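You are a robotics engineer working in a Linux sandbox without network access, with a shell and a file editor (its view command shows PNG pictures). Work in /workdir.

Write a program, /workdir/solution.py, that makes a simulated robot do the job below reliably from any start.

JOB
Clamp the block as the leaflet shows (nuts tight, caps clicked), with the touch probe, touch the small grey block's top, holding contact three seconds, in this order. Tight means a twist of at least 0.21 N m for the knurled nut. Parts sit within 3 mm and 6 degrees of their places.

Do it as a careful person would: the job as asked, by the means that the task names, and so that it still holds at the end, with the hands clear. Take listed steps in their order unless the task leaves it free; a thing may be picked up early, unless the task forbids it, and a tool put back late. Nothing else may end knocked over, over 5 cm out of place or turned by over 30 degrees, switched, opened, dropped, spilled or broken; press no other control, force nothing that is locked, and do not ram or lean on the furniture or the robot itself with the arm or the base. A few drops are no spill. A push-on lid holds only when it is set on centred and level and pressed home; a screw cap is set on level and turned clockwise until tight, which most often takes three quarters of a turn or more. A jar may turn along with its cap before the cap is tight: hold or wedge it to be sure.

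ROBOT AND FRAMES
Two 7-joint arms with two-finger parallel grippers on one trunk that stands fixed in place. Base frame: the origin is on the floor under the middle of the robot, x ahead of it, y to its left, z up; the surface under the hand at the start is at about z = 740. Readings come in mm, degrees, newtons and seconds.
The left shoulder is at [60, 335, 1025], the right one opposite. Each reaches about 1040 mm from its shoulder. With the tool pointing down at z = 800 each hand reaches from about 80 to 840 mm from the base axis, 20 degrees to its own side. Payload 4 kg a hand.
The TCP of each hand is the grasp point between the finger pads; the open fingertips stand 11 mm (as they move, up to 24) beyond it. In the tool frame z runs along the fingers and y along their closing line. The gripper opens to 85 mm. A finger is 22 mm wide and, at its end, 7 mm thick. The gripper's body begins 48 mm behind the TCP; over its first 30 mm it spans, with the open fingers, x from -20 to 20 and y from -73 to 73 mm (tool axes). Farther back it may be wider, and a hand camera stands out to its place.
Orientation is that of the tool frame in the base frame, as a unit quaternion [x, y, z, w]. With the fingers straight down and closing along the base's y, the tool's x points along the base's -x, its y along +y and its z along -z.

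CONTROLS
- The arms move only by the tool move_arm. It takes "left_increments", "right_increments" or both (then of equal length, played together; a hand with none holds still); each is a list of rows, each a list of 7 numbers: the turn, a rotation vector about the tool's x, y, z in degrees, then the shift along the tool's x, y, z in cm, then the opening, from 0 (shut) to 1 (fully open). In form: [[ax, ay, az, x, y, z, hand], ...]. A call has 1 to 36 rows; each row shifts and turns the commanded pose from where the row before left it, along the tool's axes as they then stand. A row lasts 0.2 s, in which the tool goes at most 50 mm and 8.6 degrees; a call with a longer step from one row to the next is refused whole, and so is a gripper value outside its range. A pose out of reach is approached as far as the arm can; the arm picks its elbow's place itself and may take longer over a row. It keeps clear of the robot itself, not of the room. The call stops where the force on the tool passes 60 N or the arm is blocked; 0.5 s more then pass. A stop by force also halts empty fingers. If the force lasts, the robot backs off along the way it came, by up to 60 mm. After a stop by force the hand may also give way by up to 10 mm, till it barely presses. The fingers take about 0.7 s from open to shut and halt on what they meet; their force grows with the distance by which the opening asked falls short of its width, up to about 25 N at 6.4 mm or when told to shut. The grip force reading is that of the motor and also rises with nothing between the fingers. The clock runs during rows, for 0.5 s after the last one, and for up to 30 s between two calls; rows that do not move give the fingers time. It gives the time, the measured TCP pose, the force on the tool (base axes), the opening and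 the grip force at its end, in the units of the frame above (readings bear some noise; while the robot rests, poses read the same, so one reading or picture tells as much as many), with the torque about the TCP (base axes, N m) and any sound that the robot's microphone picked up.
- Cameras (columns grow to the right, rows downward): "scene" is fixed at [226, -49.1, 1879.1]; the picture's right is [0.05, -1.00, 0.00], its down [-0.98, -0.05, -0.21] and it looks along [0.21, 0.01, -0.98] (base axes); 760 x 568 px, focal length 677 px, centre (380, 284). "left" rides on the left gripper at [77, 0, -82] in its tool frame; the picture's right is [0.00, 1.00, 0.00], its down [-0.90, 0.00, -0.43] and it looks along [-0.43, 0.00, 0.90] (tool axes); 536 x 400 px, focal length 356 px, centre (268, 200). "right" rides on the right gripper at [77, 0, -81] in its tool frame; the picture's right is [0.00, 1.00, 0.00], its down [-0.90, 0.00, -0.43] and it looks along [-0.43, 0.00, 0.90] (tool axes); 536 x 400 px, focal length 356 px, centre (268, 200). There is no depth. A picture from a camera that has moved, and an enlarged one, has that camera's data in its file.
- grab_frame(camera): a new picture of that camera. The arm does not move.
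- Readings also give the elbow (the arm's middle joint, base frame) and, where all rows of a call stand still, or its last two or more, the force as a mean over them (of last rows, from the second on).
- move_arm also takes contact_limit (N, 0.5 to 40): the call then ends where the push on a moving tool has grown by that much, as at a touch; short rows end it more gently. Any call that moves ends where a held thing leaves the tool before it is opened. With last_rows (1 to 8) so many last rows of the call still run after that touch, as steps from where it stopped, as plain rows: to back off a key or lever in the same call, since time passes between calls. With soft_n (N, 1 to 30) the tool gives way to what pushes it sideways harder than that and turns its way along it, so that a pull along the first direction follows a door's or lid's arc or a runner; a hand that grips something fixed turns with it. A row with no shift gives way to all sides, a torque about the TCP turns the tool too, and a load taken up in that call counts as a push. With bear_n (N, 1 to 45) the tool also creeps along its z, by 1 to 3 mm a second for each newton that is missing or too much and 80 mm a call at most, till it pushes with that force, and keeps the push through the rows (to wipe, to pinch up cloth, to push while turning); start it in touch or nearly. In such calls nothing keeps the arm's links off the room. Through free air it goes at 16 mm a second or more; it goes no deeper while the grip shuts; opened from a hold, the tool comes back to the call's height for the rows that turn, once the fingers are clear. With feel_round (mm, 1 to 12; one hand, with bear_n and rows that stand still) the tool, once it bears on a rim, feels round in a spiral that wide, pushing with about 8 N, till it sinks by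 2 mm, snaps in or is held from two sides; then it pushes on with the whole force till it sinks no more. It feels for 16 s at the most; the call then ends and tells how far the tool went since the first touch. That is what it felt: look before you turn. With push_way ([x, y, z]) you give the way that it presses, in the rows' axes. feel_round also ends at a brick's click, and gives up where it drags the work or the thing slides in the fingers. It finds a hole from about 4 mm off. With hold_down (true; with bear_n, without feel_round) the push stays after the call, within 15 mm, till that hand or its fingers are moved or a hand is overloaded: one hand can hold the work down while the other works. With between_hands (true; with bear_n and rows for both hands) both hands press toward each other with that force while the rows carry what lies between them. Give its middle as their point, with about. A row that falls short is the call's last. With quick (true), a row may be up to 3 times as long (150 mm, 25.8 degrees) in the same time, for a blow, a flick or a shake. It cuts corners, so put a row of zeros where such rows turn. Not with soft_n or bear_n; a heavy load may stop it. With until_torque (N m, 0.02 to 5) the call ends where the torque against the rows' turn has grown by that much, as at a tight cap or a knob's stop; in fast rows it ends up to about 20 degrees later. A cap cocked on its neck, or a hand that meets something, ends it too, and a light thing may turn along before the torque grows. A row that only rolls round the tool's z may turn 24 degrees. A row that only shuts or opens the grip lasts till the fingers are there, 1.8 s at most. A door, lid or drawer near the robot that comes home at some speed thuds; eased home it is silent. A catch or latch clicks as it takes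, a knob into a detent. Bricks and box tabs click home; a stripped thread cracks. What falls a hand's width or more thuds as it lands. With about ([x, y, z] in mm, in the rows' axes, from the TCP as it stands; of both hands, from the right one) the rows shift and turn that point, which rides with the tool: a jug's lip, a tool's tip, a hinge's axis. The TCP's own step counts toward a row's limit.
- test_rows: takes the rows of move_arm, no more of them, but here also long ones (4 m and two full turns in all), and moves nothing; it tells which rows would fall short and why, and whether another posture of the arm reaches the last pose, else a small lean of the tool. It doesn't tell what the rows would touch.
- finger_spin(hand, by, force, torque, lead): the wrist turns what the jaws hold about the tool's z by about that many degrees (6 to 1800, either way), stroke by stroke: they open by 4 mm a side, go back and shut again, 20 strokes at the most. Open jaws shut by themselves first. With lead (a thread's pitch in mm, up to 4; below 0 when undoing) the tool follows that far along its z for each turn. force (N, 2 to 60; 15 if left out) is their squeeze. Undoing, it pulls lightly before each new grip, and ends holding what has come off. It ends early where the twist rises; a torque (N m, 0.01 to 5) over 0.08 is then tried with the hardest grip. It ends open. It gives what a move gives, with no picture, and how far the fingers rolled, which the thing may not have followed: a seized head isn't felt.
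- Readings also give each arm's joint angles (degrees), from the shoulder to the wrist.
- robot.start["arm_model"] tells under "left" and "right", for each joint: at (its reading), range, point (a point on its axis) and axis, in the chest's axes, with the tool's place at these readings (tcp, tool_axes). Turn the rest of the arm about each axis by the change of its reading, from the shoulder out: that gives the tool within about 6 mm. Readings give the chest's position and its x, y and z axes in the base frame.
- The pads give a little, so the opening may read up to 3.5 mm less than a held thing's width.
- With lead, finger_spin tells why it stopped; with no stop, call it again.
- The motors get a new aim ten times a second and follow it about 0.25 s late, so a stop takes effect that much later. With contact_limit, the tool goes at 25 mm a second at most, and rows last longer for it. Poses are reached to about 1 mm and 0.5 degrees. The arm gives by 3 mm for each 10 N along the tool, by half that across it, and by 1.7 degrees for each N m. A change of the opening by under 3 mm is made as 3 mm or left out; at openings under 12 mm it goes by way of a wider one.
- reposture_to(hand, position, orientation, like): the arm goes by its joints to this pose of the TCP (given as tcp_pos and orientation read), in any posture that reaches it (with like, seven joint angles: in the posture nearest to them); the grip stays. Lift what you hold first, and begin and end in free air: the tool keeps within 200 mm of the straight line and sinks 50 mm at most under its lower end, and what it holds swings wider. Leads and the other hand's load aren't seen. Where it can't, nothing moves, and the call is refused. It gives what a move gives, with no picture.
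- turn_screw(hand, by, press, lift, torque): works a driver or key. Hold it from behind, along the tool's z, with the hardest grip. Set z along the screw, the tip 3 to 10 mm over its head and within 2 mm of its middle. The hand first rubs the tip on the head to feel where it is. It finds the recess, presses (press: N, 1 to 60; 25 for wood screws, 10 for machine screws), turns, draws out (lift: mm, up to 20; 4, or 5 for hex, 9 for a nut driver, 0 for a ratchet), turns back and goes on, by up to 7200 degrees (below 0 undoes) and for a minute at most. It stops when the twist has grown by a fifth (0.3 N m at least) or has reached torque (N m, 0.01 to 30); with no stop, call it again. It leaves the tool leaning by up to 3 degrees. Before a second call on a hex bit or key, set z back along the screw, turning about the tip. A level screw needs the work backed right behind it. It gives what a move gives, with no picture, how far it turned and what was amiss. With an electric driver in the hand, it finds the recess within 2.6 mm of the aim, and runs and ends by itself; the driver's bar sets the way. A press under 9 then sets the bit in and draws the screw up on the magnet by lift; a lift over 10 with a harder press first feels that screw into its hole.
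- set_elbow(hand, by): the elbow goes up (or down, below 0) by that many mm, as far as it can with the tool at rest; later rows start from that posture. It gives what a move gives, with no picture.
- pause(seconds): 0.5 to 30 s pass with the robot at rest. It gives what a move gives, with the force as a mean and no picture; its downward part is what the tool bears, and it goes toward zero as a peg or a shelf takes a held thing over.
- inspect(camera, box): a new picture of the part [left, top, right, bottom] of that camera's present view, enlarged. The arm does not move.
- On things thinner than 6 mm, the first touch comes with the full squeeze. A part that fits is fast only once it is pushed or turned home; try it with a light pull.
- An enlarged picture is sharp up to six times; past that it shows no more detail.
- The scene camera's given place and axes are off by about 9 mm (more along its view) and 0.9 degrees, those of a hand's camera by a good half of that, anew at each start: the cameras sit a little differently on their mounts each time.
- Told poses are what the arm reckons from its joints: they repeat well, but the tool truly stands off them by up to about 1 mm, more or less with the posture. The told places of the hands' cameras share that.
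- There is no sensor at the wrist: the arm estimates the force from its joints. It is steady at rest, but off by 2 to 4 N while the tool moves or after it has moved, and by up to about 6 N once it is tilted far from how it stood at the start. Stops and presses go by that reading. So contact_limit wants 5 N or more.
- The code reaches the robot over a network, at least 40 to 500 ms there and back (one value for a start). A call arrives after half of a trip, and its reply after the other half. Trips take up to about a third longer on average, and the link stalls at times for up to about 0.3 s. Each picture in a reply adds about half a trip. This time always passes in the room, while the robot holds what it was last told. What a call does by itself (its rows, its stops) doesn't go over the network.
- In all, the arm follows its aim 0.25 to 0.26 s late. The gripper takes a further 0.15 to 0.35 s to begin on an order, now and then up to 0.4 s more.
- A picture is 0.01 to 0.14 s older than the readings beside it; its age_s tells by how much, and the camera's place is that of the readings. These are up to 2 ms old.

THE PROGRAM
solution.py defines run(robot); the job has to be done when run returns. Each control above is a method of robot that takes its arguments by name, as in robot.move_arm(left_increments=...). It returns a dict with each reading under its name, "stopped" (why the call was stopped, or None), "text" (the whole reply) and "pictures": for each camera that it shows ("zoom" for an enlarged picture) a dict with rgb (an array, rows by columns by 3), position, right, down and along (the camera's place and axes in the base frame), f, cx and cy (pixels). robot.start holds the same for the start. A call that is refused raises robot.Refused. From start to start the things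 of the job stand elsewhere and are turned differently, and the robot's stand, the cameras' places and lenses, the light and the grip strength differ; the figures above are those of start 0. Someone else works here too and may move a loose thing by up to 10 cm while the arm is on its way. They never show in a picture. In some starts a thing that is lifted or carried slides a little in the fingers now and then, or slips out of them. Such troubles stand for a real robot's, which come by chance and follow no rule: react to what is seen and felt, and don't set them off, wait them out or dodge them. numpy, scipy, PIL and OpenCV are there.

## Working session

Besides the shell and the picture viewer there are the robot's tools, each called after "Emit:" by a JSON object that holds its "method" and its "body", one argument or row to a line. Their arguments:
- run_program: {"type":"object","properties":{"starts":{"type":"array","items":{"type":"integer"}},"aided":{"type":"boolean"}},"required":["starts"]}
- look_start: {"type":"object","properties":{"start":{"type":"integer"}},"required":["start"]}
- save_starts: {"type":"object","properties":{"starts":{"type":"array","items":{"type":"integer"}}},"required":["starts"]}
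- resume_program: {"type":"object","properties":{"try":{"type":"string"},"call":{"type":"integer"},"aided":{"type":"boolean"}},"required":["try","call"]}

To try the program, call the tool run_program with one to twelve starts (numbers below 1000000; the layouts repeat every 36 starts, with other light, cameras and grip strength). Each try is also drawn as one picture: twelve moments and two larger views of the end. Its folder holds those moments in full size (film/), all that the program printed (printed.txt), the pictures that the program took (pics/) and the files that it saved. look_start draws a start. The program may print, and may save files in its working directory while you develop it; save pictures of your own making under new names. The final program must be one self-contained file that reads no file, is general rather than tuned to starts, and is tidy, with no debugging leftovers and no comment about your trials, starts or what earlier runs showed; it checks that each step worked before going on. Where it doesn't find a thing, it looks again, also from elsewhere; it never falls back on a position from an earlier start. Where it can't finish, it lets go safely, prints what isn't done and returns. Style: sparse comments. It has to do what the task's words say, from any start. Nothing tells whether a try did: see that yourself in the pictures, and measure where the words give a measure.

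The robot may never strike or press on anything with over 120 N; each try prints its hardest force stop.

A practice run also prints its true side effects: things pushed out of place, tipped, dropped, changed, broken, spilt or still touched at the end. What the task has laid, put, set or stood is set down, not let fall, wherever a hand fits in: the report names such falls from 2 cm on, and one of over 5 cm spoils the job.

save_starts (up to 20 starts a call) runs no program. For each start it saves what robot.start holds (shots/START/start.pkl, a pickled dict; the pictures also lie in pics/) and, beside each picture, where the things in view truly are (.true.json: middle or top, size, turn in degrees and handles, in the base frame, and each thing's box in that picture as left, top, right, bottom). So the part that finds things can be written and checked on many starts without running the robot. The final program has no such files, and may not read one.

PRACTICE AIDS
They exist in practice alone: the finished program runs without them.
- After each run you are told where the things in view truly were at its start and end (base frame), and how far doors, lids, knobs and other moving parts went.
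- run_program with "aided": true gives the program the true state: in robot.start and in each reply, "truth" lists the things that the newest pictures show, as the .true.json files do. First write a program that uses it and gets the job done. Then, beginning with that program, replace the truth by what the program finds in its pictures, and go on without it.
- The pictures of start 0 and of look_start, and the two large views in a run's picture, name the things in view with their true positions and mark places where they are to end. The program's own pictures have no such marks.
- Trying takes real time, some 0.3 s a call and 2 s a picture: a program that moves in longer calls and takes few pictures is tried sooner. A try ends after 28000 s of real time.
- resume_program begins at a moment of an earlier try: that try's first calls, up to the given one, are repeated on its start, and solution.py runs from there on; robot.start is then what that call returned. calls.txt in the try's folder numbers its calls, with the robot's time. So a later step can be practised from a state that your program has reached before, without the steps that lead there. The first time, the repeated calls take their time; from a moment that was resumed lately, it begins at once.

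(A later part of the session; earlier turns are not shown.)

View /workdir/runs/015_start2/n/064.jpg

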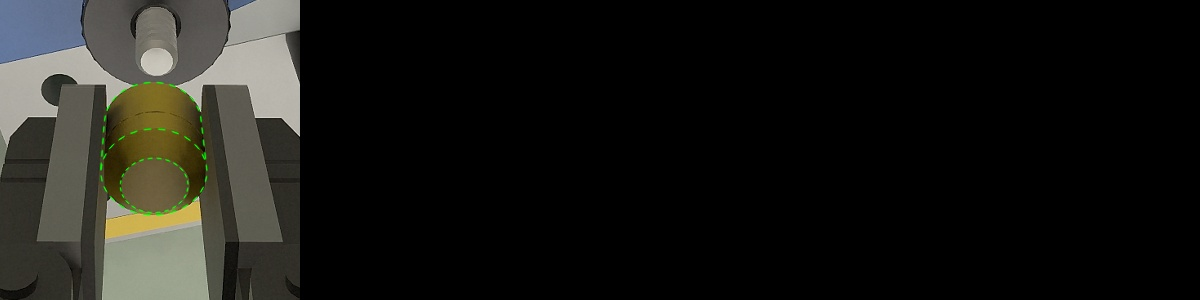

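```bash
cd /workdir; ./lg 015_start0 170 | grep -vE ' (feed|over|down|shut|plate error) ' | tail -120
```

```text
49 78 plate [544.51 -20.78 758. ] 0.07051678379381383 [-0.48 -0.46 0.08] 
49 78 survey [<plate [484.4, -238.9, 754.9] t0 h89 m0.66>, <probe [734.0, -344.0, 751.3] t92 h106 m0.50>, <clamp [334.7, -107.8, 746.0] t0 h-46 m0.85>, <clamp [295.4, -30
55 116 examine [576. -327.78 747. ] <block [598.7, -339.4, 773.0] t2 h158 m0.48> [34, 35, 37] [n001]
61 127 examine [540. 32.22 768. ] <cap [542.0, 33.6, 766.1] t0 h10 m0.71> [37, 35, 35] [n002]
68 140 examine [564. 197.22 747. ] <nut [558.8, 197.3, 749.6] t0 h-167 m0.15> [36, 35, 36] [n003]
74 154 examine [567. 152.22 747. ] <nut [563.9, 149.2, 754.9] t25 h-140 m0.15> [36, 36, 36] [n004]
80 163 examine [525. 371.22 775. ] <pin [525.1, 367.7, 774.0] t27 h89 m-0.43> [36, 36, 36] [n005]
86 172 examine [336. 302.22 775. ] <pin [336.2, 302.3, 760.5] t0 h36 m0.71> [36, 36, 36] [n006]
86 172 == checkpoint 86 
86 172 hop 10.9 right grip 0 c0.5 <cap [503.8, 27.8, 766.1] t0 h-10 m0.63> (c0.2 yaw45 tilt0 open27 rise0.0) -> <cap [379.5, -40.4, 748.0] t0 h0 m1.00> (c0.2 yaw45 tilt0 
89 185 sight <cap [503.7, 28.4, 766.1] t0 h37 m0.64> [-0.11 0.53 -0. ] [n007]
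96 194 load 0.13 0.14 [0.18 0.05 0.29] [-0. -0.22 -0. ] 15.7 [n008]
107 211 examine [379.51 -40.39 748. ] <cap [379.6, -40.7, 748.1] t0 h37 m0.70> [35, 34, 37] [n009]
107 211 hop 13.1 left grip 0 c0.5 <cap [542.0, 33.6, 766.1] t0 h10 m0.71> (c2.4 yaw-90 tilt0 open23 rise0.0) -> <cap [324.5, -10.4, 748.0] t0 h0 m1.00> (c0.2 yaw-59 tilt0
110 221 sight <cap [541.7, 34.0, 766.1] t0 h-84 m0.59> [-0.21 0.36 -0. ] [n010]
117 230 load 0.15 0.16 [-0.14 0.3 0.21] [-0. -0.14 0. ] 16.0 [n011]
128 247 examine [324.51 -10.39 748. ] <cap [325.6, -10.8, 748.1] t0 h-55 m0.68> [37, 37, 36] [n012]
128 247 hop 10.0 left grip 0 c0.0 <pin [687.1, 125.7, 760.5] t0 h-144 m0.62> (c0.0 yaw-15 tilt0 open27 rise0.0) -> <pin [579.5, 14.3, 763.5] t0 h0 m1.00> (c0.0 yaw-30 til
130 253 sight <pin [687.3, 125.0, 760.5] t0 h-121 m0.58> [0.2 -0.72 -0. ] [n013]
138 263 load 0.49 0.48 [-0.73 0.16 0.04] [0.01 -0.51 0. ] 16.0 [n014]
148 274 confirm <pin [579.5, 14.2, 762.9] t0 h-62 m0.69> [-0. -0.09 -0.59] [n015]
148 274 hop 10.0 left grip 0 c0.0 <pin [579.8, 84.1, 763.5] t0 h171 m0.70> (c0.0 yaw-45 tilt0 open27 rise0.0) -> <pin [579.6, -55.7, 763.5] t0 h0 m1.00> (c0.0 yaw-45 tilt
150 276 sight <pin [579.5, 83.6, 763.5] t0 h-168 m0.65> [-0.34 -0.46 -0. ] [n016]
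158 286 load 0.5 0.5 [-0.75 0.35 -0.05] [0.04 -0.37 0. ] 16.0 [n017]
168 296 confirm <pin [579.3, -55.9, 762.8] t0 h-98 m0.65> [-0.23 -0.19 -0.66] [n018]
168 296 hop 10.0 left grip 0 c0.0 <pin [439.4, 5.8, 760.5] t0 h4 m0.67> (c0.0 yaw-45 tilt0 open27 rise0.0) -> <pin [509.5, 14.2, 763.5] t0 h0 m1.00> (c0.0 yaw-45 tilt0 op
170 298 sight <pin [438.9, 6.1, 760.5] t0 h-17 m0.55> [-0.45 0.31 -0. ] [n019]
178 308 load 0.52 0.51 [0.34 0.36 0.27] [0.01 -0.6 -0. ] 15.7 [n020]
188 319 confirm <pin [509.4, 14.3, 762.9] t0 h-48 m0.68> [-0.03 0.16 -0.61] [n021]
188 319 hop 10.7 left grip 15 c0.0 <pin [336.2, 302.3, 760.5] t0 h36 m0.71> (c0.4 yaw0 tilt15 open27 rise0.0) -> <pin [509.6, -55.8, 763.5] t0 h0 m1.00> (c0.4 yaw-45 tilt
190 322 sight <pin [336.6, 302.7, 760.5] t0 h28 m0.59> [0.33 0.37 -0. ] [n022]
198 333 load 0.63 0.62 [-0.43 0.18 0.13] [0.04 -0.36 -0.01] 15.7 [n023]
208 344 confirm <pin [509.5, -55.9, 762.8] t0 h-84 m0.70> [-0.02 -0.04 -0.66] [n024]
208 344 == checkpoint 208 
208 344 hop 12.7 left grip 0 c0.6 <bush [529.3, -13.2, 763.8] t0 h-58 m0.80> (c0.0 yaw-30 tilt0 open29 rise0.0) -> <bush [544.4, 49.2, 763.7] t0 h0 m1.00> (c2.0 yaw-30 ti
210 347 sight <bush [529.1, -13.5, 763.8] t0 h-133 m0.59> [-0.18 -0.23 0. ] [n025]
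218 356 load 0.75 0.74 [0.72 0.04 -0.35] [-0. -0.16 0. ] 17.3 [n026]
228 369 confirm <bush [544.5, 48.8, 763.6] t0 h-26 m0.58> [0.1 -0.37 -0.1 ] [n027]
228 369 hop 13.8 left grip 0 c0.6 <bush [416.3, 283.3, 745.8] t0 h-60 m0.79> (c0.9 yaw-14 tilt0 open29 rise0.0) -> <bush [544.6, -90.8, 763.7] t0 h0 m1.00> (c2.2 yaw-45 t
230 372 sight <bush [416.3, 283.2, 745.8] t0 h-137 m0.60> [-0.02 -0.1 0. ] [n028]
238 383 load 0.75 0.75 [0.87 0.23 -0.26] [-0. -0.19 0. ] 18.0 [n029]
248 396 confirm <bush [544.8, -91.0, 764.6] t0 h-50 m0.53> [0.16 -0.19 0.85] [n030]
248 396 == checkpoint 248 
248 396 hop 12.4 right grip 0 c0.0 <plate [484.4, -238.9, 754.9] t0 h89 m0.66> (c1.4 yaw89 tilt0 open63 rise0.0) -> <plate [544.5, -20.8, 761.0] t0 h90 m1.00> (c1.1 yaw90
251 405 sight <plate [485.0, -239.1, 754.9] t0 h90 m0.80> [0.53 -0.13 -0. ] [n031]
257 414 MISHAP the right arm was stopped: STOP7 the held thing left the tool
303 472 search [<probe [734.0, -344.0, 751.3] t92 h106 m0.57>, <clamp [334.7, -107.8, 746.0] t0 h-46 m0.78>, <clamp [295.4, -301.3, 746.0] t0 h-176 m0.76>, <washer [563.1
303 472 hop 13.0 left grip 0 c0.0 <plate [544.2, -19.4, 761.0] t0 h89 m0.88> (c1.0 yaw-90 tilt0 open63 rise0.0) -> <plate [364.5, 149.6, 743.0] t0 h135 m1.00> (c1.9 yaw-4
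305 478 sight <plate [544.1, -19.8, 761.0] t0 h89 m0.71> [-0.03 -0.43 -0. ] [n032]
312 487 load 0.74 0.76 [-1.11 0.01 0.23] [0. -0.16 0.03] 52.0 [n033]
317 494 hop 12.9 left grip 0 c0.0 <plate [364.5, 149.6, 743.0] t0 h135 m1.00> (c1.9 yaw-45 tilt0 open63 rise0.0) -> <plate [544.5, -20.8, 761.0] t0 h90 m1.00> (c1.0 yaw-8
319 496 sight <plate [365.0, 149.4, 743.0] t0 h135 m0.78> [0.51 -0.25 -0. ] [n034]
327 506 load 0.72 0.72 [-0.21 0.15 0.09] [-0.01 0.18 0.05] 52.0 [n035]
337 517 confirm <plate [544.9, -21.0, 760.2] t0 h89 m0.71> [0.38 -0.18 -0.78] [n036]
337 517 == checkpoint 337 
337 517 hop 10.7 right grip 0 c0.0 <block [598.7, -339.4, 773.0] t2 h158 m0.50> (c0.5 yaw-21 tilt2 open31 rise0.0) -> <block [544.5, -20.8, 795.0] t0 h90 m1.00> (c0.2 yaw
340 524 sight <block [598.3, -339.6, 773.0] t2 h158 m0.51> [-0.37 -0.15 -0. ] [n037]
348 537 load 0.48 0.48 [0.35 0.17 0.02] [-0.03 -0.01 0.04] 20.0 [n038]
358 548 confirm <block [544.9, -20.5, 793.9] t0 h90 m0.47> [0.38 0.28 -1.12] [n039]
358 548 == checkpoint 358 
358 548 hop 11.3 left grip 0 c0.8 <post [635.9, 313.4, 753.3] t0 h-108 m0.66> (c0.5 yaw45 tilt0 open30 rise0.0) -> <post [544.4, 84.2, 756.4] t0 h0 m1.00> (c0.1 yaw-59 ti
362 556 sight <post [636.1, 314.0, 753.3] t0 h-48 m0.61> [0.17 0.59 0. ] [n040]
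370 569 load 0.6 0.59 [-0.19 0.16 0.04] [-0.01 -0.39 -0. ] 18.7 [n041]
380 580 confirm <post [543.8, 84.1, 755.9] t0 h-154 m0.76> [-0.54 -0.13 -0.42] [n042]
380 580 hop 12.5 left grip 0 c0.7 <post [393.6, 365.2, 753.3] t0 h-53 m0.69> (c0.9 yaw0 tilt0 open30 rise0.0) -> <post [544.6, -125.8, 756.4] t0 h0 m1.00> (c0.9 yaw-75 ti
382 582 sight <post [393.9, 364.7, 753.3] t0 h-40 m0.72> [0.38 -0.49 -0. ] [n043]
393 597 examine [393.57 365.21 753.35] <post [389.2, 360.1, 753.4] t0 h-88 m-0.50> [36, 36, 36] [n044]
393 597 MISHAP heel post: the fingers did not close on it 
445 665 examine [486. 374.22 775. ] <post [487.6, 371.5, 765.4] t152 h101 m-0.04> [36, 36, 36] [n045]
445 665 search [<probe [734.0, -344.0, 751.3] t92 h106 m0.56>, <clamp [334.7, -107.8, 746.0] t0 h-46 m0.78>, <clamp [295.4, -301.3, 746.0] t0 h-176 m0.75>, <washer [563.1
497 734 examine [486. 374.22 768. ] <post [484.6, 374.7, 758.3] t149 h109 m0.03> [36, 36, 36] [n046]
497 734 search [<probe [734.0, -344.0, 751.3] t92 h106 m0.56>, <clamp [334.7, -107.8, 746.0] t0 h-46 m0.78>, <clamp [295.4, -301.3, 746.0] t0 h-176 m0.76>, <washer [563.1
497 734 MISHAP heel post: not found 
549 803 examine [486. 374.22 768. ] <post [483.6, 376.9, 757.3] t51 h-53 m-0.01> [36, 36, 36] [n047]
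549 803 search [<probe [734.0, -344.0, 751.3] t92 h106 m0.56>, <clamp [334.7, -107.8, 746.0] t0 h-46 m0.78>, <clamp [295.4, -301.3, 746.0] t0 h-176 m0.72>, <washer [563.1
549 803 MISHAP heel post: not found 
601 873 examine [486. 374.22 768. ] <post [484.8, 374.6, 758.5] t150 h106 m0.03> [36, 36, 36] [n048]
601 873 search [<probe [734.0, -344.0, 751.3] t92 h106 m0.57>, <clamp [334.7, -107.8, 746.0] t0 h-46 m0.78>, <clamp [295.4, -301.3, 746.0] t0 h-176 m0.76>, <washer [563.1
601 873 MISHAP heel post: not found 
653 942 examine [486. 374.22 768. ] <post [481.3, 376.1, 757.1] t160 h49 m0.03> [36, 37, 36] [n049]
653 942 search [<probe [734.0, -344.0, 751.3] t92 h106 m0.56>, <clamp [334.7, -107.8, 746.0] t0 h-46 m0.79>, <clamp [295.4, -301.3, 746.0] t0 h-176 m0.76>, <washer [563.1
653 942 MISHAP heel post: not found 
705 1010 examine [486. 374.22 768. ] <post [484.6, 373.6, 759.7] t150 h111 m-0.01> [36, 36, 36] [n050]
705 1010 search [<probe [734.0, -344.0, 751.3] t92 h106 m0.54>, <clamp [334.7, -107.8, 746.0] t0 h-46 m0.79>, <clamp [295.4, -301.3, 746.0] t0 h-176 m0.75>, <washer [563.
705 1010 MISHAP heel post: not found 
757 1078 examine [486. 374.22 768. ] <post [484.7, 374.6, 758.7] t149 h110 m0.02> [36, 37, 36] [n051]
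757 1078 search [<probe [734.0, -344.0, 751.3] t92 h106 m0.56>, <clamp [334.7, -107.8, 746.0] t0 h-46 m0.78>, <clamp [295.4, -301.3, 746.0] t0 h-176 m0.75>, <washer [563.
757 1078 MISHAP heel post: not found 
809 1146 examine [486. 374.22 768. ] <post [484.6, 374.6, 758.5] t150 h108 m0.01> [36, 36, 36] [n052]
809 1146 search [<probe [734.0, -344.0, 751.3] t92 h106 m0.55>, <clamp [334.7, -107.8, 746.0] t0 h-46 m0.78>, <clamp [295.4, -301.3, 746.0] t0 h-176 m0.77>, <washer [563.
809 1146 MISHAP heel post: not found 
 raise Mishap(f"{shape.name}: not found")
sol.Mishap: heel post: not found
```

```bash
cd /workdir; ls runs/015_start0 runs/015_start2; cat runs/015_start2/printed.txt | head
```

```text
runs/015_start0:
c208.pkl
c248.pkl
c337.pkl
c358.pkl
c86.pkl
calls.txt
film
film.png
log.txt
n
pics
printed.txt
solution.py

runs/015_start2:
c184.pkl
c224.pkl
c245.pkl
c266.pkl
c308.pkl
c349.pkl
c390.pkl
c443.pkl
c62.pkl
calls.txt
film
film.png
log.txt
n
pics
printed.txt
solution.py
```

View /workdir/runs/015_start0/n/046.jpg

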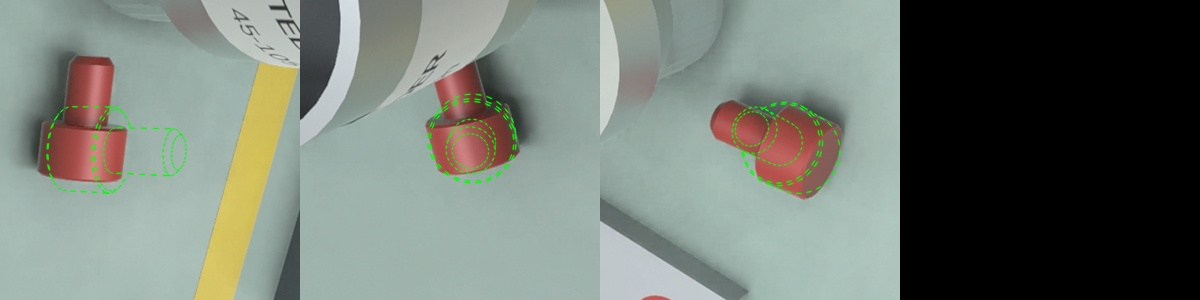

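View /workdir/runs/015_start0/film.png

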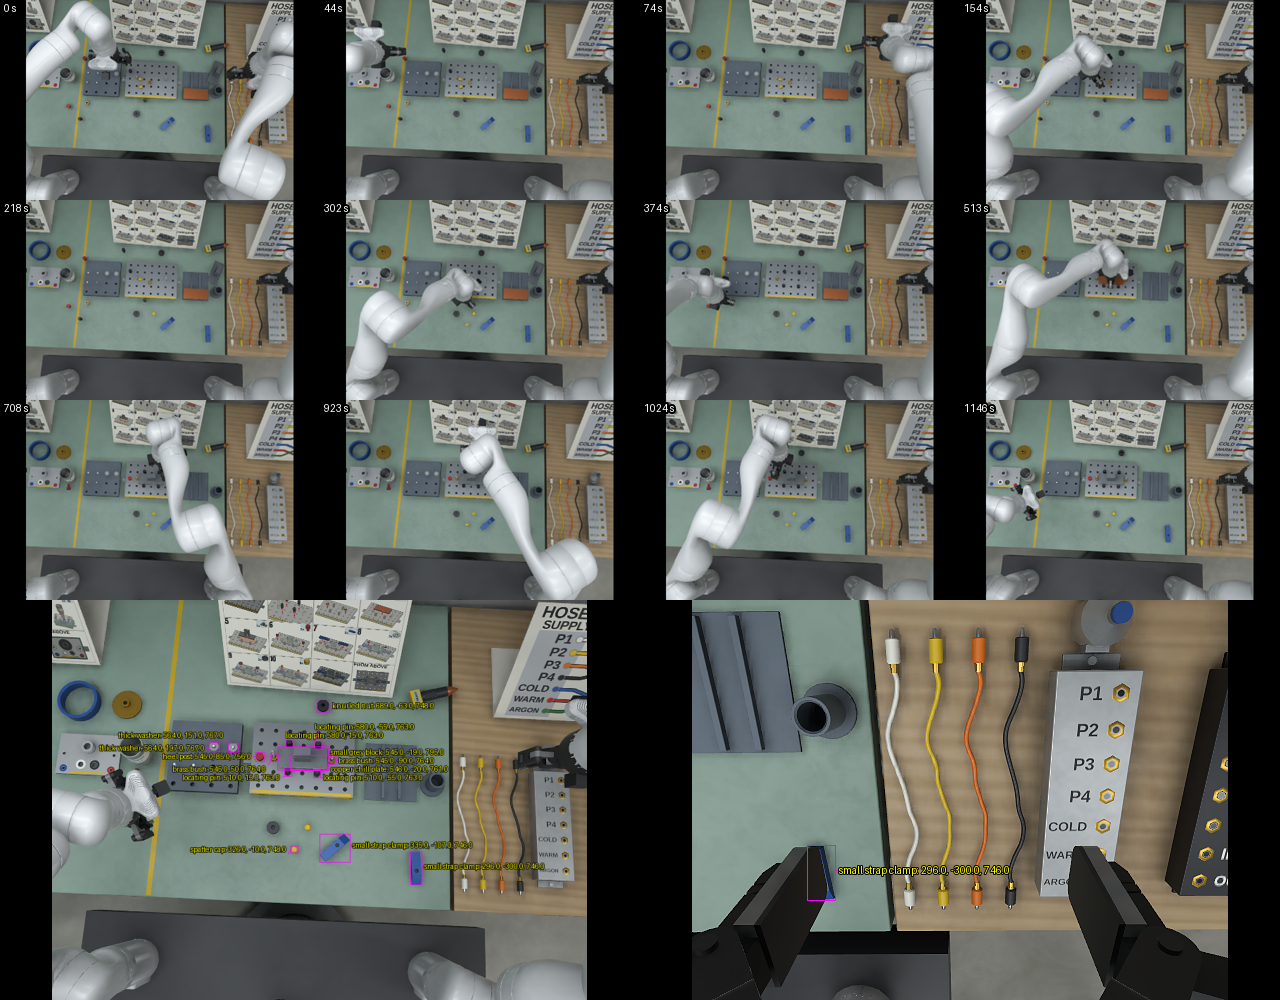

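```bash
cd /workdir; for s in 1 2 3 5 6; do echo == $s; ./lg 015_start$s 190 | grep -E 'MISHAP|search|gone|off track|>>' | grep -v 'spatter cap: not as' | head -20; ./lg 015_start$s | grep ' load ' | awk '{printf "%s/%s ", $4,$5} END {print ""}'; done; grep -h heard runs/015_start*/log.txt | sed -E 's/.*(heard[^;]*).*/\1/' | sort | uniq -c; tail -3 runs/015_start2/calls.txt | cut -c1-300
```

```text
== 1
307 474 MISHAP strap clamp: the fingers did not close on it 
352 535 search [<probe [716.7, -248.2, 753.1] t89 h18 m0.59>, <clamp [727.6, -87.4, 746.0] t0 h141 m0.78>, <washer [612.0, 297.1, 767.1] t0 h-20 m0.76>, <washer [612.0, 251.3, 767.1] t0 h-65
408 631 MISHAP washer: the fingers did not close on it 
421 652 MISHAP washer: the fingers did not close on it 
454 696 MISHAP washer: the fingers did not close on it 
464 709 MISHAP washer: not as it should be in the hand 
520 958 off track left (np.float64(133.0214496454749), np.float64(137.25125622151833)) ["left joints allow a turn about the tool's z of: [0.0, -350.0]", 'chest position: [0.0, 0.1, 1024.8]',
0.16/0.17 0.67/0.67 0.54/0.53 0.54/0.53 0.54/0.56 0.4/0.41 0.67/0.66 0.68/0.67 0.7/0.71 0.44/0.44 0.56/0.57 0.55/0.54 0.67/0.67 0.63/0.63 0.5/0.5 0.18/0.18 0.6/0.59 0.23/0.23 0.63/0.63 0.64/0.63 0.68/0.68 0.15/0.15 0.11/0.11 0.13/0.13 0.1/0.1 0.12/0.12 0.05/0.08 0.11/0.11 0.09/0.09 0.11/0.12 0.06/0.08 0.13/0.13 0.09/0.09 0.12/0.13 0.08/0.08 0.12/0.13 
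== 2
0.65/0.65 0.68/0.68 0.67/0.67 0.5/0.5 0.52/0.52 0.57/0.57 0.52/0.51 0.62/0.61 0.7/0.7 0.69/0.7 0.48/0.48 0.61/0.61 0.62/0.63 0.69/0.57 0.65/0.65 0.47/0.47 0.4/0.4 0.62/0.62 0.72/0.72 0.13/0.13 0.18/0.18 0.16/0.16 0.19/0.19 0.15/0.15 0.2/0.2 0.16/0.15 0.21/0.21 0.17/0.17 0.22/0.22 0.13/0.13 0.18/0.19 0.16/0.16 0.21/0.2 0.14/0.15 
== 3
0.58/0.58 0.53/0.52 0.58/0.58 0.53/0.52 0.67/0.64 0.63/0.62 0.7/0.71 0.74/0.74 0.44/0.43 0.58/0.6 0.57/0.57 0.67/0.67 0.68/0.69 0.57/0.57 0.54/0.53 0.64/0.65 0.52/0.5 0.71/0.7 0.21/0.21 0.18/0.18 0.15/0.15 0.19/0.19 0.19/0.19 0.16/0.16 0.18/0.17 0.2/0.2 0.19/0.19 0.16/0.15 0.19/0.18 0.16/0.16 0.17/0.17 0.18/0.18 0.15/0.15 0.19/0.19 
== 5
0.68/0.68 0.7/0.71 0.54/0.51 0.53/0.53 0.55/0.55 0.54/0.52 0.69/0.67 0.7/0.7 0.7/0.69 0.45/0.45 0.58/0.58 0.61/0.62 0.67/0.67 0.67/0.66 0.22/0.23 0.55/0.58 0.69/0.7 0.69/0.69 0.32/0.35 0.16/0.16 0.2/0.19 0.11/0.13 0.23/0.22 0.12/0.12 0.2/0.2 0.13/0.13 0.19/0.2 0.17/0.17 0.23/0.23 0.14/0.14 0.15/0.15 0.16/0.16 0.24/0.23 0.14/0.15 
== 6
232 500 MISHAP brass bush: not where it was 
284 597 search [<plate [523.4, -138.2, 755.2] t0 h87 m0.83>, <probe [384.1, 127.2, 753.5] t90 h85 m0.67>, <clamp [357.7, -36.1, 746.0] t0 h-151 m0.78>, <clamp [667.1, -279.8, 746.0] t0 h-144
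550 1278 off track left (np.float64(231.03277654060528), np.float64(93.80527328351869)) ["left joints allow a turn about the tool's z of: [0.0, -360.0]", 'chest position: [-0.0, -0.0, 1024.8
594 1540 >> heard: snap 
0.13/0.13 0.7/0.69 0.53/0.53 0.53/0.54 0.53/0.52 0.58/0.58 0.38/0.37 0.75/0.75 0.56/0.55 0.76/0.75 0.65/0.63 0.73/0.73 0.46/0.46 0.62/0.62 0.55/0.55 0.58/0.58 0.68/0.68 0.66/0.67 0.54/0.55 0.53/0.54 0.72/0.72 0.69/0.68 0.2/0.2 0.19/0.19 0.14/0.14 0.14/0.16 0.11/0.1 0.15/0.15 0.15/0.15 0.13/0.13 0.14/0.13 0.16/0.16 0.15/0.16 0.18/0.19 0.15/0.15 0.12/0.12 0.14/0.15 0.16/0.17 
      1 heard: snap 
595 1243.1 s move_arm
596 1244.1 s move_arm
597 1244.2 s inspect
```

```bash
cd /workdir; cat dev.py tile.py data.py t14.py | cut -c1-260; ls shots | head -50 | tr '\n' ' '; ls runs | tr '\n' ' '; df -h /workdir | tail -1
```

```text
import sys,pickle,time
from sol import *
np.set_printoptions(precision=2,suppress=True,linewidth=170)
def keep(name,obj): pickle.dump(obj,open(name+'.pkl','wb'))
class A0:
    def __init__(s,robot,side):
        s.r=robot;s.side=side;s.ch=Chain(robot.start,side);s.upd(robot.start);s.aim=s.now.copy();s.g=min(1,s.gap/85)
    def upd(s,o):
        s.o=o;s.now=pose(o[s.side+'_tcp_pos'],Rotation.from_quat(o[s.side+'_orientation']).as_matrix());s.gap=o[s.side+'_finger_gap'];s.f=np.array(o[s.side+'_contact_force']);s.q=np.array(o[s.side+'_joint angles']);return o
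    def go(s,T,g=None,step=45,tn=8,hold=0,**kw):
        if g is not None:s.g=g
        d,a=apart(s.aim,T);n=max(1,int(np.ceil(max(d/step,a/tn))))
        P=[blend(s.aim,T,i/n) for i in range(n+1)]+[T]*hold;rows=[]
        for a,b in zip(P,P[1:]):
            m=inverse(a)@b;rows.append([float(v) for v in (*to_rotvec(m[:3,:3]),*m[:3,3]/10,s.g)])
        for i in range(0,len(rows),36):o=s.upd(s.r.move_arm(**{s.side+'_increments':rows[i:i+36]},**kw))
        s.aim=T.copy() if not o['stopped'] else s.now.copy()
        return o
    def rep(s,T):
        q=s.ch.solve(T,[0,20,0,90,0,60,0],0)
        o=s.upd(s.r.reposture_to(hand=s.side,position=[float(v) for v in T[:3,3]],orientation=[float(v) for v in Rotation.from_matrix(T[:3,:3]).as_quat()],like=[float(v) for v in q]));s.aim=T.copy();return o
    def err(s): return np.r_[s.now[:3,3]-s.aim[:3,3],to_rotvec(s.now[:3,:3]@s.aim[:3,:3].T)]
    def zoom(s,P,half):
        pic=dict(position=(s.now@MOUNT)[:3,3],right=(s.now@MOUNT)[:3,0],down=(s.now@MOUNT)[:3,1],along=(s.now@MOUNT)[:3,2],f=s.r.start['pictures'][s.side]['f'],cx=268,cy=200,rgb=np.zeros((400,536,3)))
        v=View(pic);u=v.project(P);h=half*v.scale(np.array(P));w=h*1.34
        return s.r.inspect(camera=s.side,box=[int(max(0,u[0]-w)),int(max(0,u[1]-h)),int(min(536,u[0]+w)),int(min(400,u[1]+h))])['pictures']['zoom']
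def looking(t,d,yaw,lean):
    R=turn(Z,yaw)@turn(Y,lean-CAMERA_TILT)@downward(0); C=R@MOUNT[:3,:3]
    return pose(np.array(t)-d*C[:,2],C)@inverse(MOUNT)
def truth(o):
    T=o['truth']; return T['things'] if isinstance(T,dict) else T
def pack(v): return dict(rgb=v.rgb.astype(np.uint8),position=v.told[:3,3],right=v.told[:3,0],down=v.told[:3,1],along=v.told[:3,2],f=v.f,cx=v.centre[0]+.5,cy=v.centre[1]+.5,side=v.side,gap=v.gap)
class Spy:
    def __init__(s,robot): s._r=robot; s.start=robot.start; s.Refused=robot.Refused; s.truth={}; s.note(robot.start)
    def note(s,o):
        if 'truth' in o:
            for t in truth(o): s.truth[(t['name'],tuple(t['centre']))]=t
    def __getattr__(s,n):
        def call(**kw):
            o=getattr(s._r,n)(**kw); s.note(o); return o
        return call
def draw(v,things,up=1,crop=None,col=(0,255,0)):
    im=np.ascontiguousarray(np.clip(255*(v.rgb[...,::-1]/255.)**0.7,0,255).astype(np.uint8)); o=np.zeros(2)
    if crop is not None:
        c=v.project(crop[0]); h=crop[1]*v.scale(crop[0]); up=crop[2]/(2*h); o=c-h
        im=cv2.warpAffine(im,np.array([[up,0,-o[0]*up],[0,up,-o[1]*up]]),(crop[2],crop[2]),flags=cv2.INTER_CUBIC)
    elif up!=1: im=cv2.warpAffine(im,np.array([[up,0,0],[0,up,0.]]),(int(im.shape[1]*up),int(im.shape[0]*up)),flags=cv2.INTER_CUBIC)
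    for t in things:
        if (t.middle-v.eye)@v.pose[:3,2]<20: continue
        e=t.shape.seen_from(apply(inverse(t.pose),v.eye))[0]
        a=(v.project(apply(t.pose,e[:,:3]-e[:,3:6]*e[:,12:13]*.25))-o)*up; b=(v.project(apply(t.pose,e[:,:3]+e[:,3:6]*e[:,12:13]*.25))-o)*up
        for p,q in zip(a,b):
            if np.abs(p).max()<5000: cv2.line(im,tuple(int(x) for x in p*16),tuple(int(x) for x in q*16),col,1,cv2.LINE_AA,4)
    return im
import sys,cv2,numpy as np
def tile(files,out,cols,scale=1.0,labels=None):
    ims=[cv2.imread(f) if isinstance(f,str) else f for f in files]
    h=max(i.shape[0] for i in ims);w=max(i.shape[1] for i in ims)
    rows=(len(ims)+cols-1)//cols
    T=np.zeros((rows*h,cols*w,3),np.uint8)
    for k,i in enumerate(ims):
        i=i.copy()
        if labels: cv2.putText(i,str(labels[k]),(4,20),0,0.7,(0,0,255),2)
        T[k//cols*h:k//cols*h+i.shape[0],k%cols*w:k%cols*w+i.shape[1]]=i
    if scale!=1: T=cv2.resize(T,None,fx=scale,fy=scale,interpolation=cv2.INTER_AREA if scale<1 else cv2.INTER_CUBIC)
    cv2.imwrite(out,T)
if __name__=='__main__':
    tile(sys.argv[4:],sys.argv[1],int(sys.argv[2]),float(sys.argv[3]))
import os; os.environ['OPENBLAS_NUM_THREADS']='1'
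from dev import *
import glob
from tile import tile
RUNS={int(f.split('start')[1].split('/')[0]):f for f in sorted(glob.glob('/workdir/runs/01[23]_start*/survey.pkl'))}
def load(st):
    D,plate,T=pickle.load(open(RUNS[st],'rb')); c=f'/workdir/v/cal{st}.pkl'
    if not os.path.exists(c): pickle.dump({s:calibrate([View(d) for d in D if d['side']==s],plate) for s in SIDES},open(c,'wb'))
    F=pickle.load(open(c,'rb')); P=F['left'][1]; V=[]
    for d in D:
        v=View(d,F[d['side']][0],P[:3,3]-F[d['side']][1][:3,3]); v.side,v.gap=d['side'],d['gap']; V.append(v)
        v.free[v.outline([Thing(fingers(round(v.gap)),v.told@inverse(MOUNT))],3)]=0
    for s in SIDES:
        m=np.median([mat_tone(v.rgb) for v in V if v.side==s],0)
        for v in V:
            if v.side==s: v.mat=m
    return V,P,T
from data import *
import sys
NAME={'locating pin':PIN,'heel post':POST,'brass bush':BUSH,'thick washer':WASHER,'knurled nut':NUT,'spatter cap':CAP,'small strap clamp':STRAP,'copper chill plate':COPPER,'small grey block':BLOCK}
def mosaic(V,P,things,step=1.0):
    g=Grid(P[:2,3]-(320,440),P[:2,3]+(330,460),step); pts=g.points(750); best=np.zeros(g.shape); im=np.zeros(g.shape+(3,),np.float32)
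    for v in V:
        d=pts-v.eye; w=v.level(v.free0,g,750)*(-d[...,2]/np.linalg.norm(d,axis=2))**4; m=w>best; best[m]=w[m]; im[m]=v.level(v.rgb,g,750)[m]
    im=np.ascontiguousarray(im[::-1,::-1,::-1].astype(np.uint8))
    for t in things:
        for p in t.shape.solids:
            c=np.array(g.shape)-1-g.cell(apply(t.pose,p.corners)); cv2.polylines(im,[cv2.convexHull(np.round(c[:,::-1]*8).astype(np.int32))],True,(255,0,255) if t.match>.4 else (0,0,255),1,cv2.LINE_AA,3)
        c=(np.array(g.shape)-1-g.cell(t.middle))[::-1].astype(int)
        if t.shape in STOCK: cv2.putText(im,'%s %d'%(t.shape.name.split()[-1][:4],100*t.match),(c[0]+10,c[1]-10),0,.5,(0,0,0),1,cv2.LINE_AA)
    return im
def one(st,show=True):
    V,P,T=load(st)
    for v in V: v.free0=v.free.copy()
    t0=time.process_time(); B=Bench(P,V); t1=time.process_time(); F=B.parts; t2=time.process_time()
    out='%d: furn %s boards %d (%.1fs, %.1fs) '%(st,[(t.shape.name[:5],(t.pose[:2,3]-P[:2,3]).round().astype(int).tolist(),round(float(t.match),2)) for t in B.furniture if t.shape in(RACK,RAILS,HOLDER)],len(B.boards),t1-t0,t2-t1) if show else '%d: %.0fs'%(st,t
    seen=set()
    for t in T:
        k=(t['name'],tuple(t['centre']))
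        if t['name'] not in NAME or k in seen: continue
        seen.add(k); c=[f for f in F if f.shape is NAME[t['name']]]
        f=min(c,key=lambda f:np.linalg.norm(f.middle-t['centre'])) if c else None
        if f is None or np.linalg.norm(f.middle-t['centre'])>20:
            L=[l for l in B.leads if NAME[t['name']] in l[1]]; d=[np.linalg.norm((l[2]-t['centre'])[:2]) for l in L]; r=[i for i,x in enumerate(d) if x<(45 if NAME[t['name']].turns else 15)]
            out+=' [%s t%d lead %s]'%(t['name'].split()[-1],t['tilt'],'%d %.2f'%(r[0],L[r[0]][0]) if r else 'NONE '+str(t['centre'])); continue
        e=f.middle-t['centre']; dt=f.tilt-t['tilt']
        if f.shape is BUSH: dt=min(abs(dt),abs(180-f.tilt-t['tilt']))
        if np.linalg.norm(e)>3.5 or abs(dt)>12: out+='\n    BAD %s %s tilt %d: err %s tilt %d m%.2f'%(t['name'],t['centre'],t['tilt'],e.round(),f.tilt,f.match)
    out+=' lack '+' '.join('%s%d'%(s.name.split()[-1],n-sum(f.shape is s for f in F)) for s,n in STOCK.items() if n!=sum(f.shape is s for f in F))
    pickle.dump([(l[0],[s.name for s in l[1]],l[2]) for l in B.leads],open(f'v/leads{st}.pkl','wb'))
    pickle.dump([(f.shape.name,f.pose,f.match) for f in F],open(f'v/found{st}.pkl','wb'))
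    B.find_clutter(V); im=mosaic(V,P,B.furniture+B.boards+F); g=Grid(P[:2,3]-(320,440),P[:2,3]+(330,460),1.0); h=(B.clutter.at(g.points(0))-740)[::-1,::-1]
    im[h>0,2]=np.clip(140+h[h>0],0,255); im[h>0,1]//=2
    for c in peaks(np.ascontiguousarray(h)+cv2.blur(np.ascontiguousarray(h),(31,31))/100,30,12,1): cv2.putText(im,'%d'%h[c],(c[1]-10,c[0]),0,.5,(255,255,255),1)
    cv2.imwrite(f'v/m{st}.png',im); return out
if __name__=='__main__':
    from multiprocessing import Pool
    sts=[int(a) for a in sys.argv[1:]] or list(RUNS)
    cv2.setNumThreads(1)
    with Pool(2) as p:
        for o in p.starmap(one,[(s,len(sts)<5) for s in sts]): print(o)
    tile([f'v/m{s}.png' for s in sts[:4]],'v/a.png',2)
0 1 10 11 12 13 14 15 16 17 18 19 2 20 21 22 23 24 25 26 27 28 29 3 30 31 32 33 34 35 4 5 6 7 8 9 002_start1 004_start0 005_start0 006_start18 007_start18 007_start25 007_start31 007_start32 008_start0 008_start6 009_start19 009_start6 010_start6 011_start2 011_start8 012_start0 012_start11 012_start12 012_start13 012_start14 012_start15 012_start18 012_start4 012_start6 012_start7 012_start8 012_start9 013_start19 013_start21 013_start22 013_start25 013_start28 013_start29 013_start31 013_start32 013_start34 014_start0 014_start1 014_start2 014_start3 015_start0 015_start1 015_start2 015_start3 015_start5 015_start6 /dev/vda        252G  4.0G   78G   5% /
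```

```bash
cd /workdir; ./lg 015_start6 220 | awk '$1>=574 && $1<=620'; grep -B1 -A3 'heard' runs/015_start6/log.txt | cut -c1-600;  echo; ./lg 015_start1 200 | awk '$1>=398 && $1<=522' | grep -v spin
```

```text
574 1505 nut [n075]
579 1512 confirm <nut [544.5, 9.6, 793.9] t0 h33 m0.60> [0.41 0.09 0.11] [n076]
579 1512 == checkpoint 579 
579 1512 hop 12.9 left grip 0 c0.5 <cap [601.0, 265.4, 766.1] t0 h-77 m0.66> (c0.2 yaw0 tilt0 open27 rise0.0) -> <cap [544.5, 149.5, 809.8] t0 h0 m1.00> (c2.2 yaw-14 tilt0 open23 rise0.0) 
581 1517 sight <cap [601.4, 265.7, 766.1] t0 h-31 m0.60> [0.38 0.24 -0. ] [n077]
583 1522 down None [0.11 0.17 -0.53] [0.7 1.5 0.9] 
584 1523 shut 16.0 16 [0.11 0.27 -0.63] [1.2 1.2 -0.4] 
589 1530 load 0.2 0.2 [-0.39 0.13 0. ] [-0.02 -0.04 0. ] 16.0 [n078]
590 1530 plate error [0.32 0.28 0.41] (np.float64(0.5640857667497131), np.float64(0.30972289773857603)) [20.2, 38.7, -0.3, 87.0, 0.2, 54.4, -5.3] 
591 1533 over [0.43 0.28 19.37] [0.6 1.3 -0.3] 
592 1536 feed None [0.03 -0.32 11.67] [-0.6 3.5 2.8] 
593 1538 feed None [-0.27 0.08 5.47] [0.4 4.1 6.1] 
594 1540 >> heard: snap 
594 1540 feed STOP5 touch[-0.77 0.08 4.37] [-0.9 4. 3.2] 
595 1542 press STOP6 touch[-0.87 0.28 4.37] [1.8 2.7 2.5] 16.0 
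596 1544 press STOP4 touch[-1.07 0.28 4.37] [1.7 2.8 2.4] 16.0 
597 1546 press STOP4 touch[-1.17 0.38 4.27] [1.7 2.8 2.4] 16.0 
601 1550 confirm <cap [544.6, 150.1, 814.6] t0 h59 m0.46> [0.02 0.66 4.85] [n079]
601 1550 hop 12.9 right grip 0 c0.5 <cap [329.0, 30.0, 748.1] t0 h-46 m0.54> (c0.2 yaw59 tilt0 open27 rise0.0) -> <cap [544.1, 9.5, 809.8] t0 h0 m1.00> (c2.2 yaw29 tilt0 open23 rise0.0) 
605 1560 sight <cap [329.0, 29.6, 748.1] t0 h29 m0.62> [0.06 -0.36 -0. ] [n080]
607 1564 down None [0.75 0.01 -0.28] [-1.6 1.3 0.3] 
608 1566 shut 15.6 16 [0.85 -0.29 -0.28] [-0.8 1. 1.5] 
613 1573 load 0.19 0.19 [-0.14 -0.13 0.12] [0. -0.14 0. ] 15.6 [n081]
613 1573 MISHAP spatter cap: not as it should be in the hand 
616 1578 load 0.14 0.14 [-0.2 0.28 0.12] [-0. -0.14 0. ] 15.6 [n082]
618 1585 set down None [-0.63 -0.36 0.32] [0.6 0.8 2.2] 
593 1538/2307/115 feed None [-0.27  0.08  5.47] [0.4 4.1 6.1] 
594 1540/2311/115    >> heard: snap 
594 1540/2311/115 feed stopped in row 5 (left hand): the force on the tool changed by as much as was asked; the commanded pose now lies on the row's line, as far along as the tool got [-0.77  0.08  4.37] [-0.9  4.   3.2] 
595 1542/2315/115 press stopped in row 6 (left hand): the force on the tool changed by as much as was asked; the commanded pose now lies on the row's line, as far along as the tool got [-0.87  0.28  4.37] [1.8 2.7 2.5] 16.0 
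596 1544/2319/115 press stopped in row 4 (left hand): the force on the tool changed by as much as was asked; the commanded pose now lies on the row's line, as far along as the tool got [-1.07  0.28  4.37] [1.7 2.8 2.4] 16.0 

399 619 down None [-0.02 -0.1 0.17] [-0.5 0.5 -0.7] 
400 620 shut 6.8 22.6 [0.78 0.3 2.87] [-0.9 1.2 2.8] 
408 631 examine [611.96 297.13 767.06] <washer [612.1, 296.2, 767.1] t0 h9 m0.66> [35, 35, 37] [n046]
408 631 MISHAP washer: the fingers did not close on it 
408 631 hop 14.5 left grip 0 c2.9 <washer [612.0, 251.3, 767.1] t0 h-65 m0.68> (c0.8 yaw-14 tilt0 open34 rise0.0) -> <washer [593.0, 150.3, 783.8] t0 h0 m1.00> (c0.9 yaw0 tilt0 open34 rise0.0) 
410 636 sight <washer [611.6, 250.5, 767.1] t0 h-70 m0.80> [-0.39 -0.82 -0. ] [n047]
412 638 down None [0.05 0.05 0.36] [-0.7 -0.6 1.2] 
413 640 shut 6.4 22.6 [0.55 0.05 3.66] [2.1 1.4 2.9] 
421 652 examine [612.03 251.33 767.06] <washer [612.1, 249.6, 767.1] t0 h71 m0.68> [35, 35, 37] [n048]
421 652 MISHAP washer: the fingers did not close on it 
421 652 hop 14.5 left grip 0 c2.9 <washer [612.1, 296.2, 767.1] t0 h9 m0.66> (c0.8 yaw-14 tilt0 open34 rise0.0) -> <washer [593.0, 150.3, 783.8] t0 h0 m1.00> (c0.9 yaw0 tilt0 open34 rise0.0) 
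423 657 sight <washer [612.0, 296.0, 767.1] t0 h16 m0.79> [-0.11 -0.11 -0. ] [n049]
425 660 down None [0.46 0.49 -0.27] [-1.7 0.9 2. ] 
426 661 shut 22.0 22.6 [0.46 0.49 0.03] [-1.7 1.1 2.4] 
431 666 load 0.5 0.5 [1.46 0.32 -0. ] [-0. -0.36 -0. ] 22.0 [n050]
432 666 plate error [0.05 -0.6 -0.05] (np.float64(0.9085705928866293), np.float64(0.28069028706444743)) [12.5, 44.7, -10.7, 75.7, 8.5, 60.4, -24.5] 
433 668 over [0.02 0.22 39.33] [0.2 1.4 0.1] 
434 670 feed None [0.42 -0.08 30.33] [-0.3 1.5 -0.4] 
435 673 feed None [0.22 0.12 3.23] [-1.1 0.3 2.6] 
436 674 feed None [0.42 -0.08 0.53] [-1.6 0.7 6.1] 
441 678 confirm <washer [592.8, 149.6, 783.5] t0 h178 m0.58> [-0.22 -0.72 -0.3 ] [n051]
441 678 hop 14.5 left grip 0 c2.9 <washer [612.1, 249.6, 767.1] t0 h71 m0.68> (c0.8 yaw-30 tilt0 open34 rise0.0) -> <washer [593.0, 10.3, 783.8] t0 h0 m1.00> (c0.8 yaw-45 tilt0 open34 rise0.0) 
443 681 sight <washer [611.6, 249.5, 767.1] t0 h62 m0.79> [-0.46 -0.11 -0. ] [n052]
445 684 down None [0.05 -0.1 0.65] [0.4 0.1 1.6] 
446 685 shut 12.8 22.6 [-0.55 -2. 3.65] [-4. -1.2 7.7] 
454 696 examine [612.06 249.61 767.06] <washer [611.4, 250.1, 767.1] t0 h-8 m0.76> [34, 35, 37] [n053]
454 696 MISHAP washer: the fingers did not close on it 
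454 696 hop 14.5 left grip 0 c2.9 <washer [611.4, 250.1, 767.1] t0 h-8 m0.76> (c0.8 yaw-14 tilt0 open34 rise0.0) -> <washer [593.0, 10.3, 783.8] t0 h0 m1.00> (c0.8 yaw-45 tilt0 open34 rise0.0) 
456 699 sight <washer [611.3, 250.1, 767.1] t0 h-10 m0.81> [-0.1 0.05 -0. ] [n054]
458 702 down None [0.33 -0.2 -0.36] [-1.4 0.4 1.4] 
459 703 shut 22.0 22.6 [0.33 -0.2 -0.16] [-1.5 0.6 1.6] 
464 709 load 0.18 0.18 [0.72 0.14 -0.07] [0. -0.22 -0. ] 21.6 [n055]
464 709 MISHAP washer: not as it should be in the hand 
467 712 load 0.6 0.59 [0.69 0.23 -0.13] [-0. -0.41 -0. ] 21.6 [n056]
469 716 set down None [0.2 -0.24 0.96] [-0.9 0.6 0.8] 
472 719 hop 14.6 left grip 0 c2.9 <washer [433.0, 0.1, 742.0] t0 h157 m1.00> (c0.9 yaw-29 tilt0 open34 rise0.0) -> <washer [593.0, 10.3, 783.8] t0 h0 m1.00> (c0.8 yaw-45 tilt0 open34 rise0.0) 
474 721 sight <washer [433.2, 0.1, 742.0] t0 h157 m0.82> [0.2 0.01 -0. ] [n057]
476 724 down None [0.72 0.16 -0.31] [-0.2 1.4 0. ] 
477 725 shut 22.8 22.6 [0.72 0.16 -0.31] [-1.2 1.1 0.3] 
482 731 load 0.23 0.23 [0.39 0.02 -0.32] [0.01 -0.35 -0. ] 22.8 [n058]
483 731 plate error [-0.05 -0.15 0.16] (np.float64(0.5486717046502545), np.float64(0.4457627434935672)) [21.4, 53.9, -21.9, 59.1, 18.4, 70.0, 4.1] 
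484 733 over [-0.79 0.4 39.28] [-1.2 0.8 0.5] 
485 735 feed None [0.21 -0.3 30.28] [-0.2 1.1 0.3] 
486 737 feed None [0.21 -0.1 2.58] [1. 0.3 0.1] 
487 739 feed None [0.61 -0.3 0.38] [-0.2 1.5 4.6] 
492 743 confirm <washer [592.9, 10.3, 783.3] t0 h-64 m0.76> [-0.08 -0.02 -0.53] [n059]
492 743 == checkpoint 492 
492 743 hop 10.0 left grip 0 c0.0 <nut [348.0, -34.9, 748.0] t0 h0 m0.65> (c0.0 yaw-45 tilt0 open42 rise0.0) -> <nut [593.0, 150.3, 793.8] t0 h0 m1.00> (c0.0 yaw-14 tilt0 open42 rise0.0) 
494 747 sight <nut [349.0, -34.9, 748.0] t0 h4 m0.68> [1.03 -0.01 0. ] [n060]
496 751 down None [-0.24 -0.1 -0.65] [-1.9 -1. 3.9] 
497 753 shut 30.0 30.4 [-0.64 -0.3 -0.35] [-1.9 -1. 3.4] 
502 759 load 0.63 0.63 [0.26 -0.02 0.1 ] [0. 0. 0.] 30.0 [n061]
503 759 plate error [0.04 -0.39 0.04] (np.float64(0.6940206968759658), np.float64(0.30985878279949913)) [10.1, 45.0, -16.0, 75.7, 13.0, 61.2, -12.8] 
504 761 over [0.45 -0.36 35.46] [1. -0.8 1.4] 
505 763 feed None [-0.15 0.44 26.46] [-0.7 1.1 0.8] 
506 765 feed None [-0.05 0.04 6.96] [-1.2 2.3 8.2] 
507 767 feed STOP5 touch[-0.25 -0.16 6.46] [0.9 1.2 1.7] 
510 831 nut [n062]
512 892 nut [n063]
514 951 nut [n064]
519 955 confirm <nut [593.1, 150.0, 794.2] t0 h-34 m0.60> [0.15 -0.26 0.39] [n065]
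519 955 hop 21.3 left grip -15 c0.0 <nut [736.2, 59.6, 748.1] t0 h-12 m0.71> (c0.4 yaw-14 tilt14 open42 rise0.0) -> <nut [423.0, -19.9, 748.0] t0 h0 m1.00> (c0.9 yaw14 tilt14 open42 rise0.0) 
520 958 off track left (np.float64(133.0214496454749), np.float64(137.25125622151833)) ["left joints allow a turn about the tool's z of: [0.0, -350.0]", 'chest position: [0.0, 0.1, 1024.8]', 'chest ax
```

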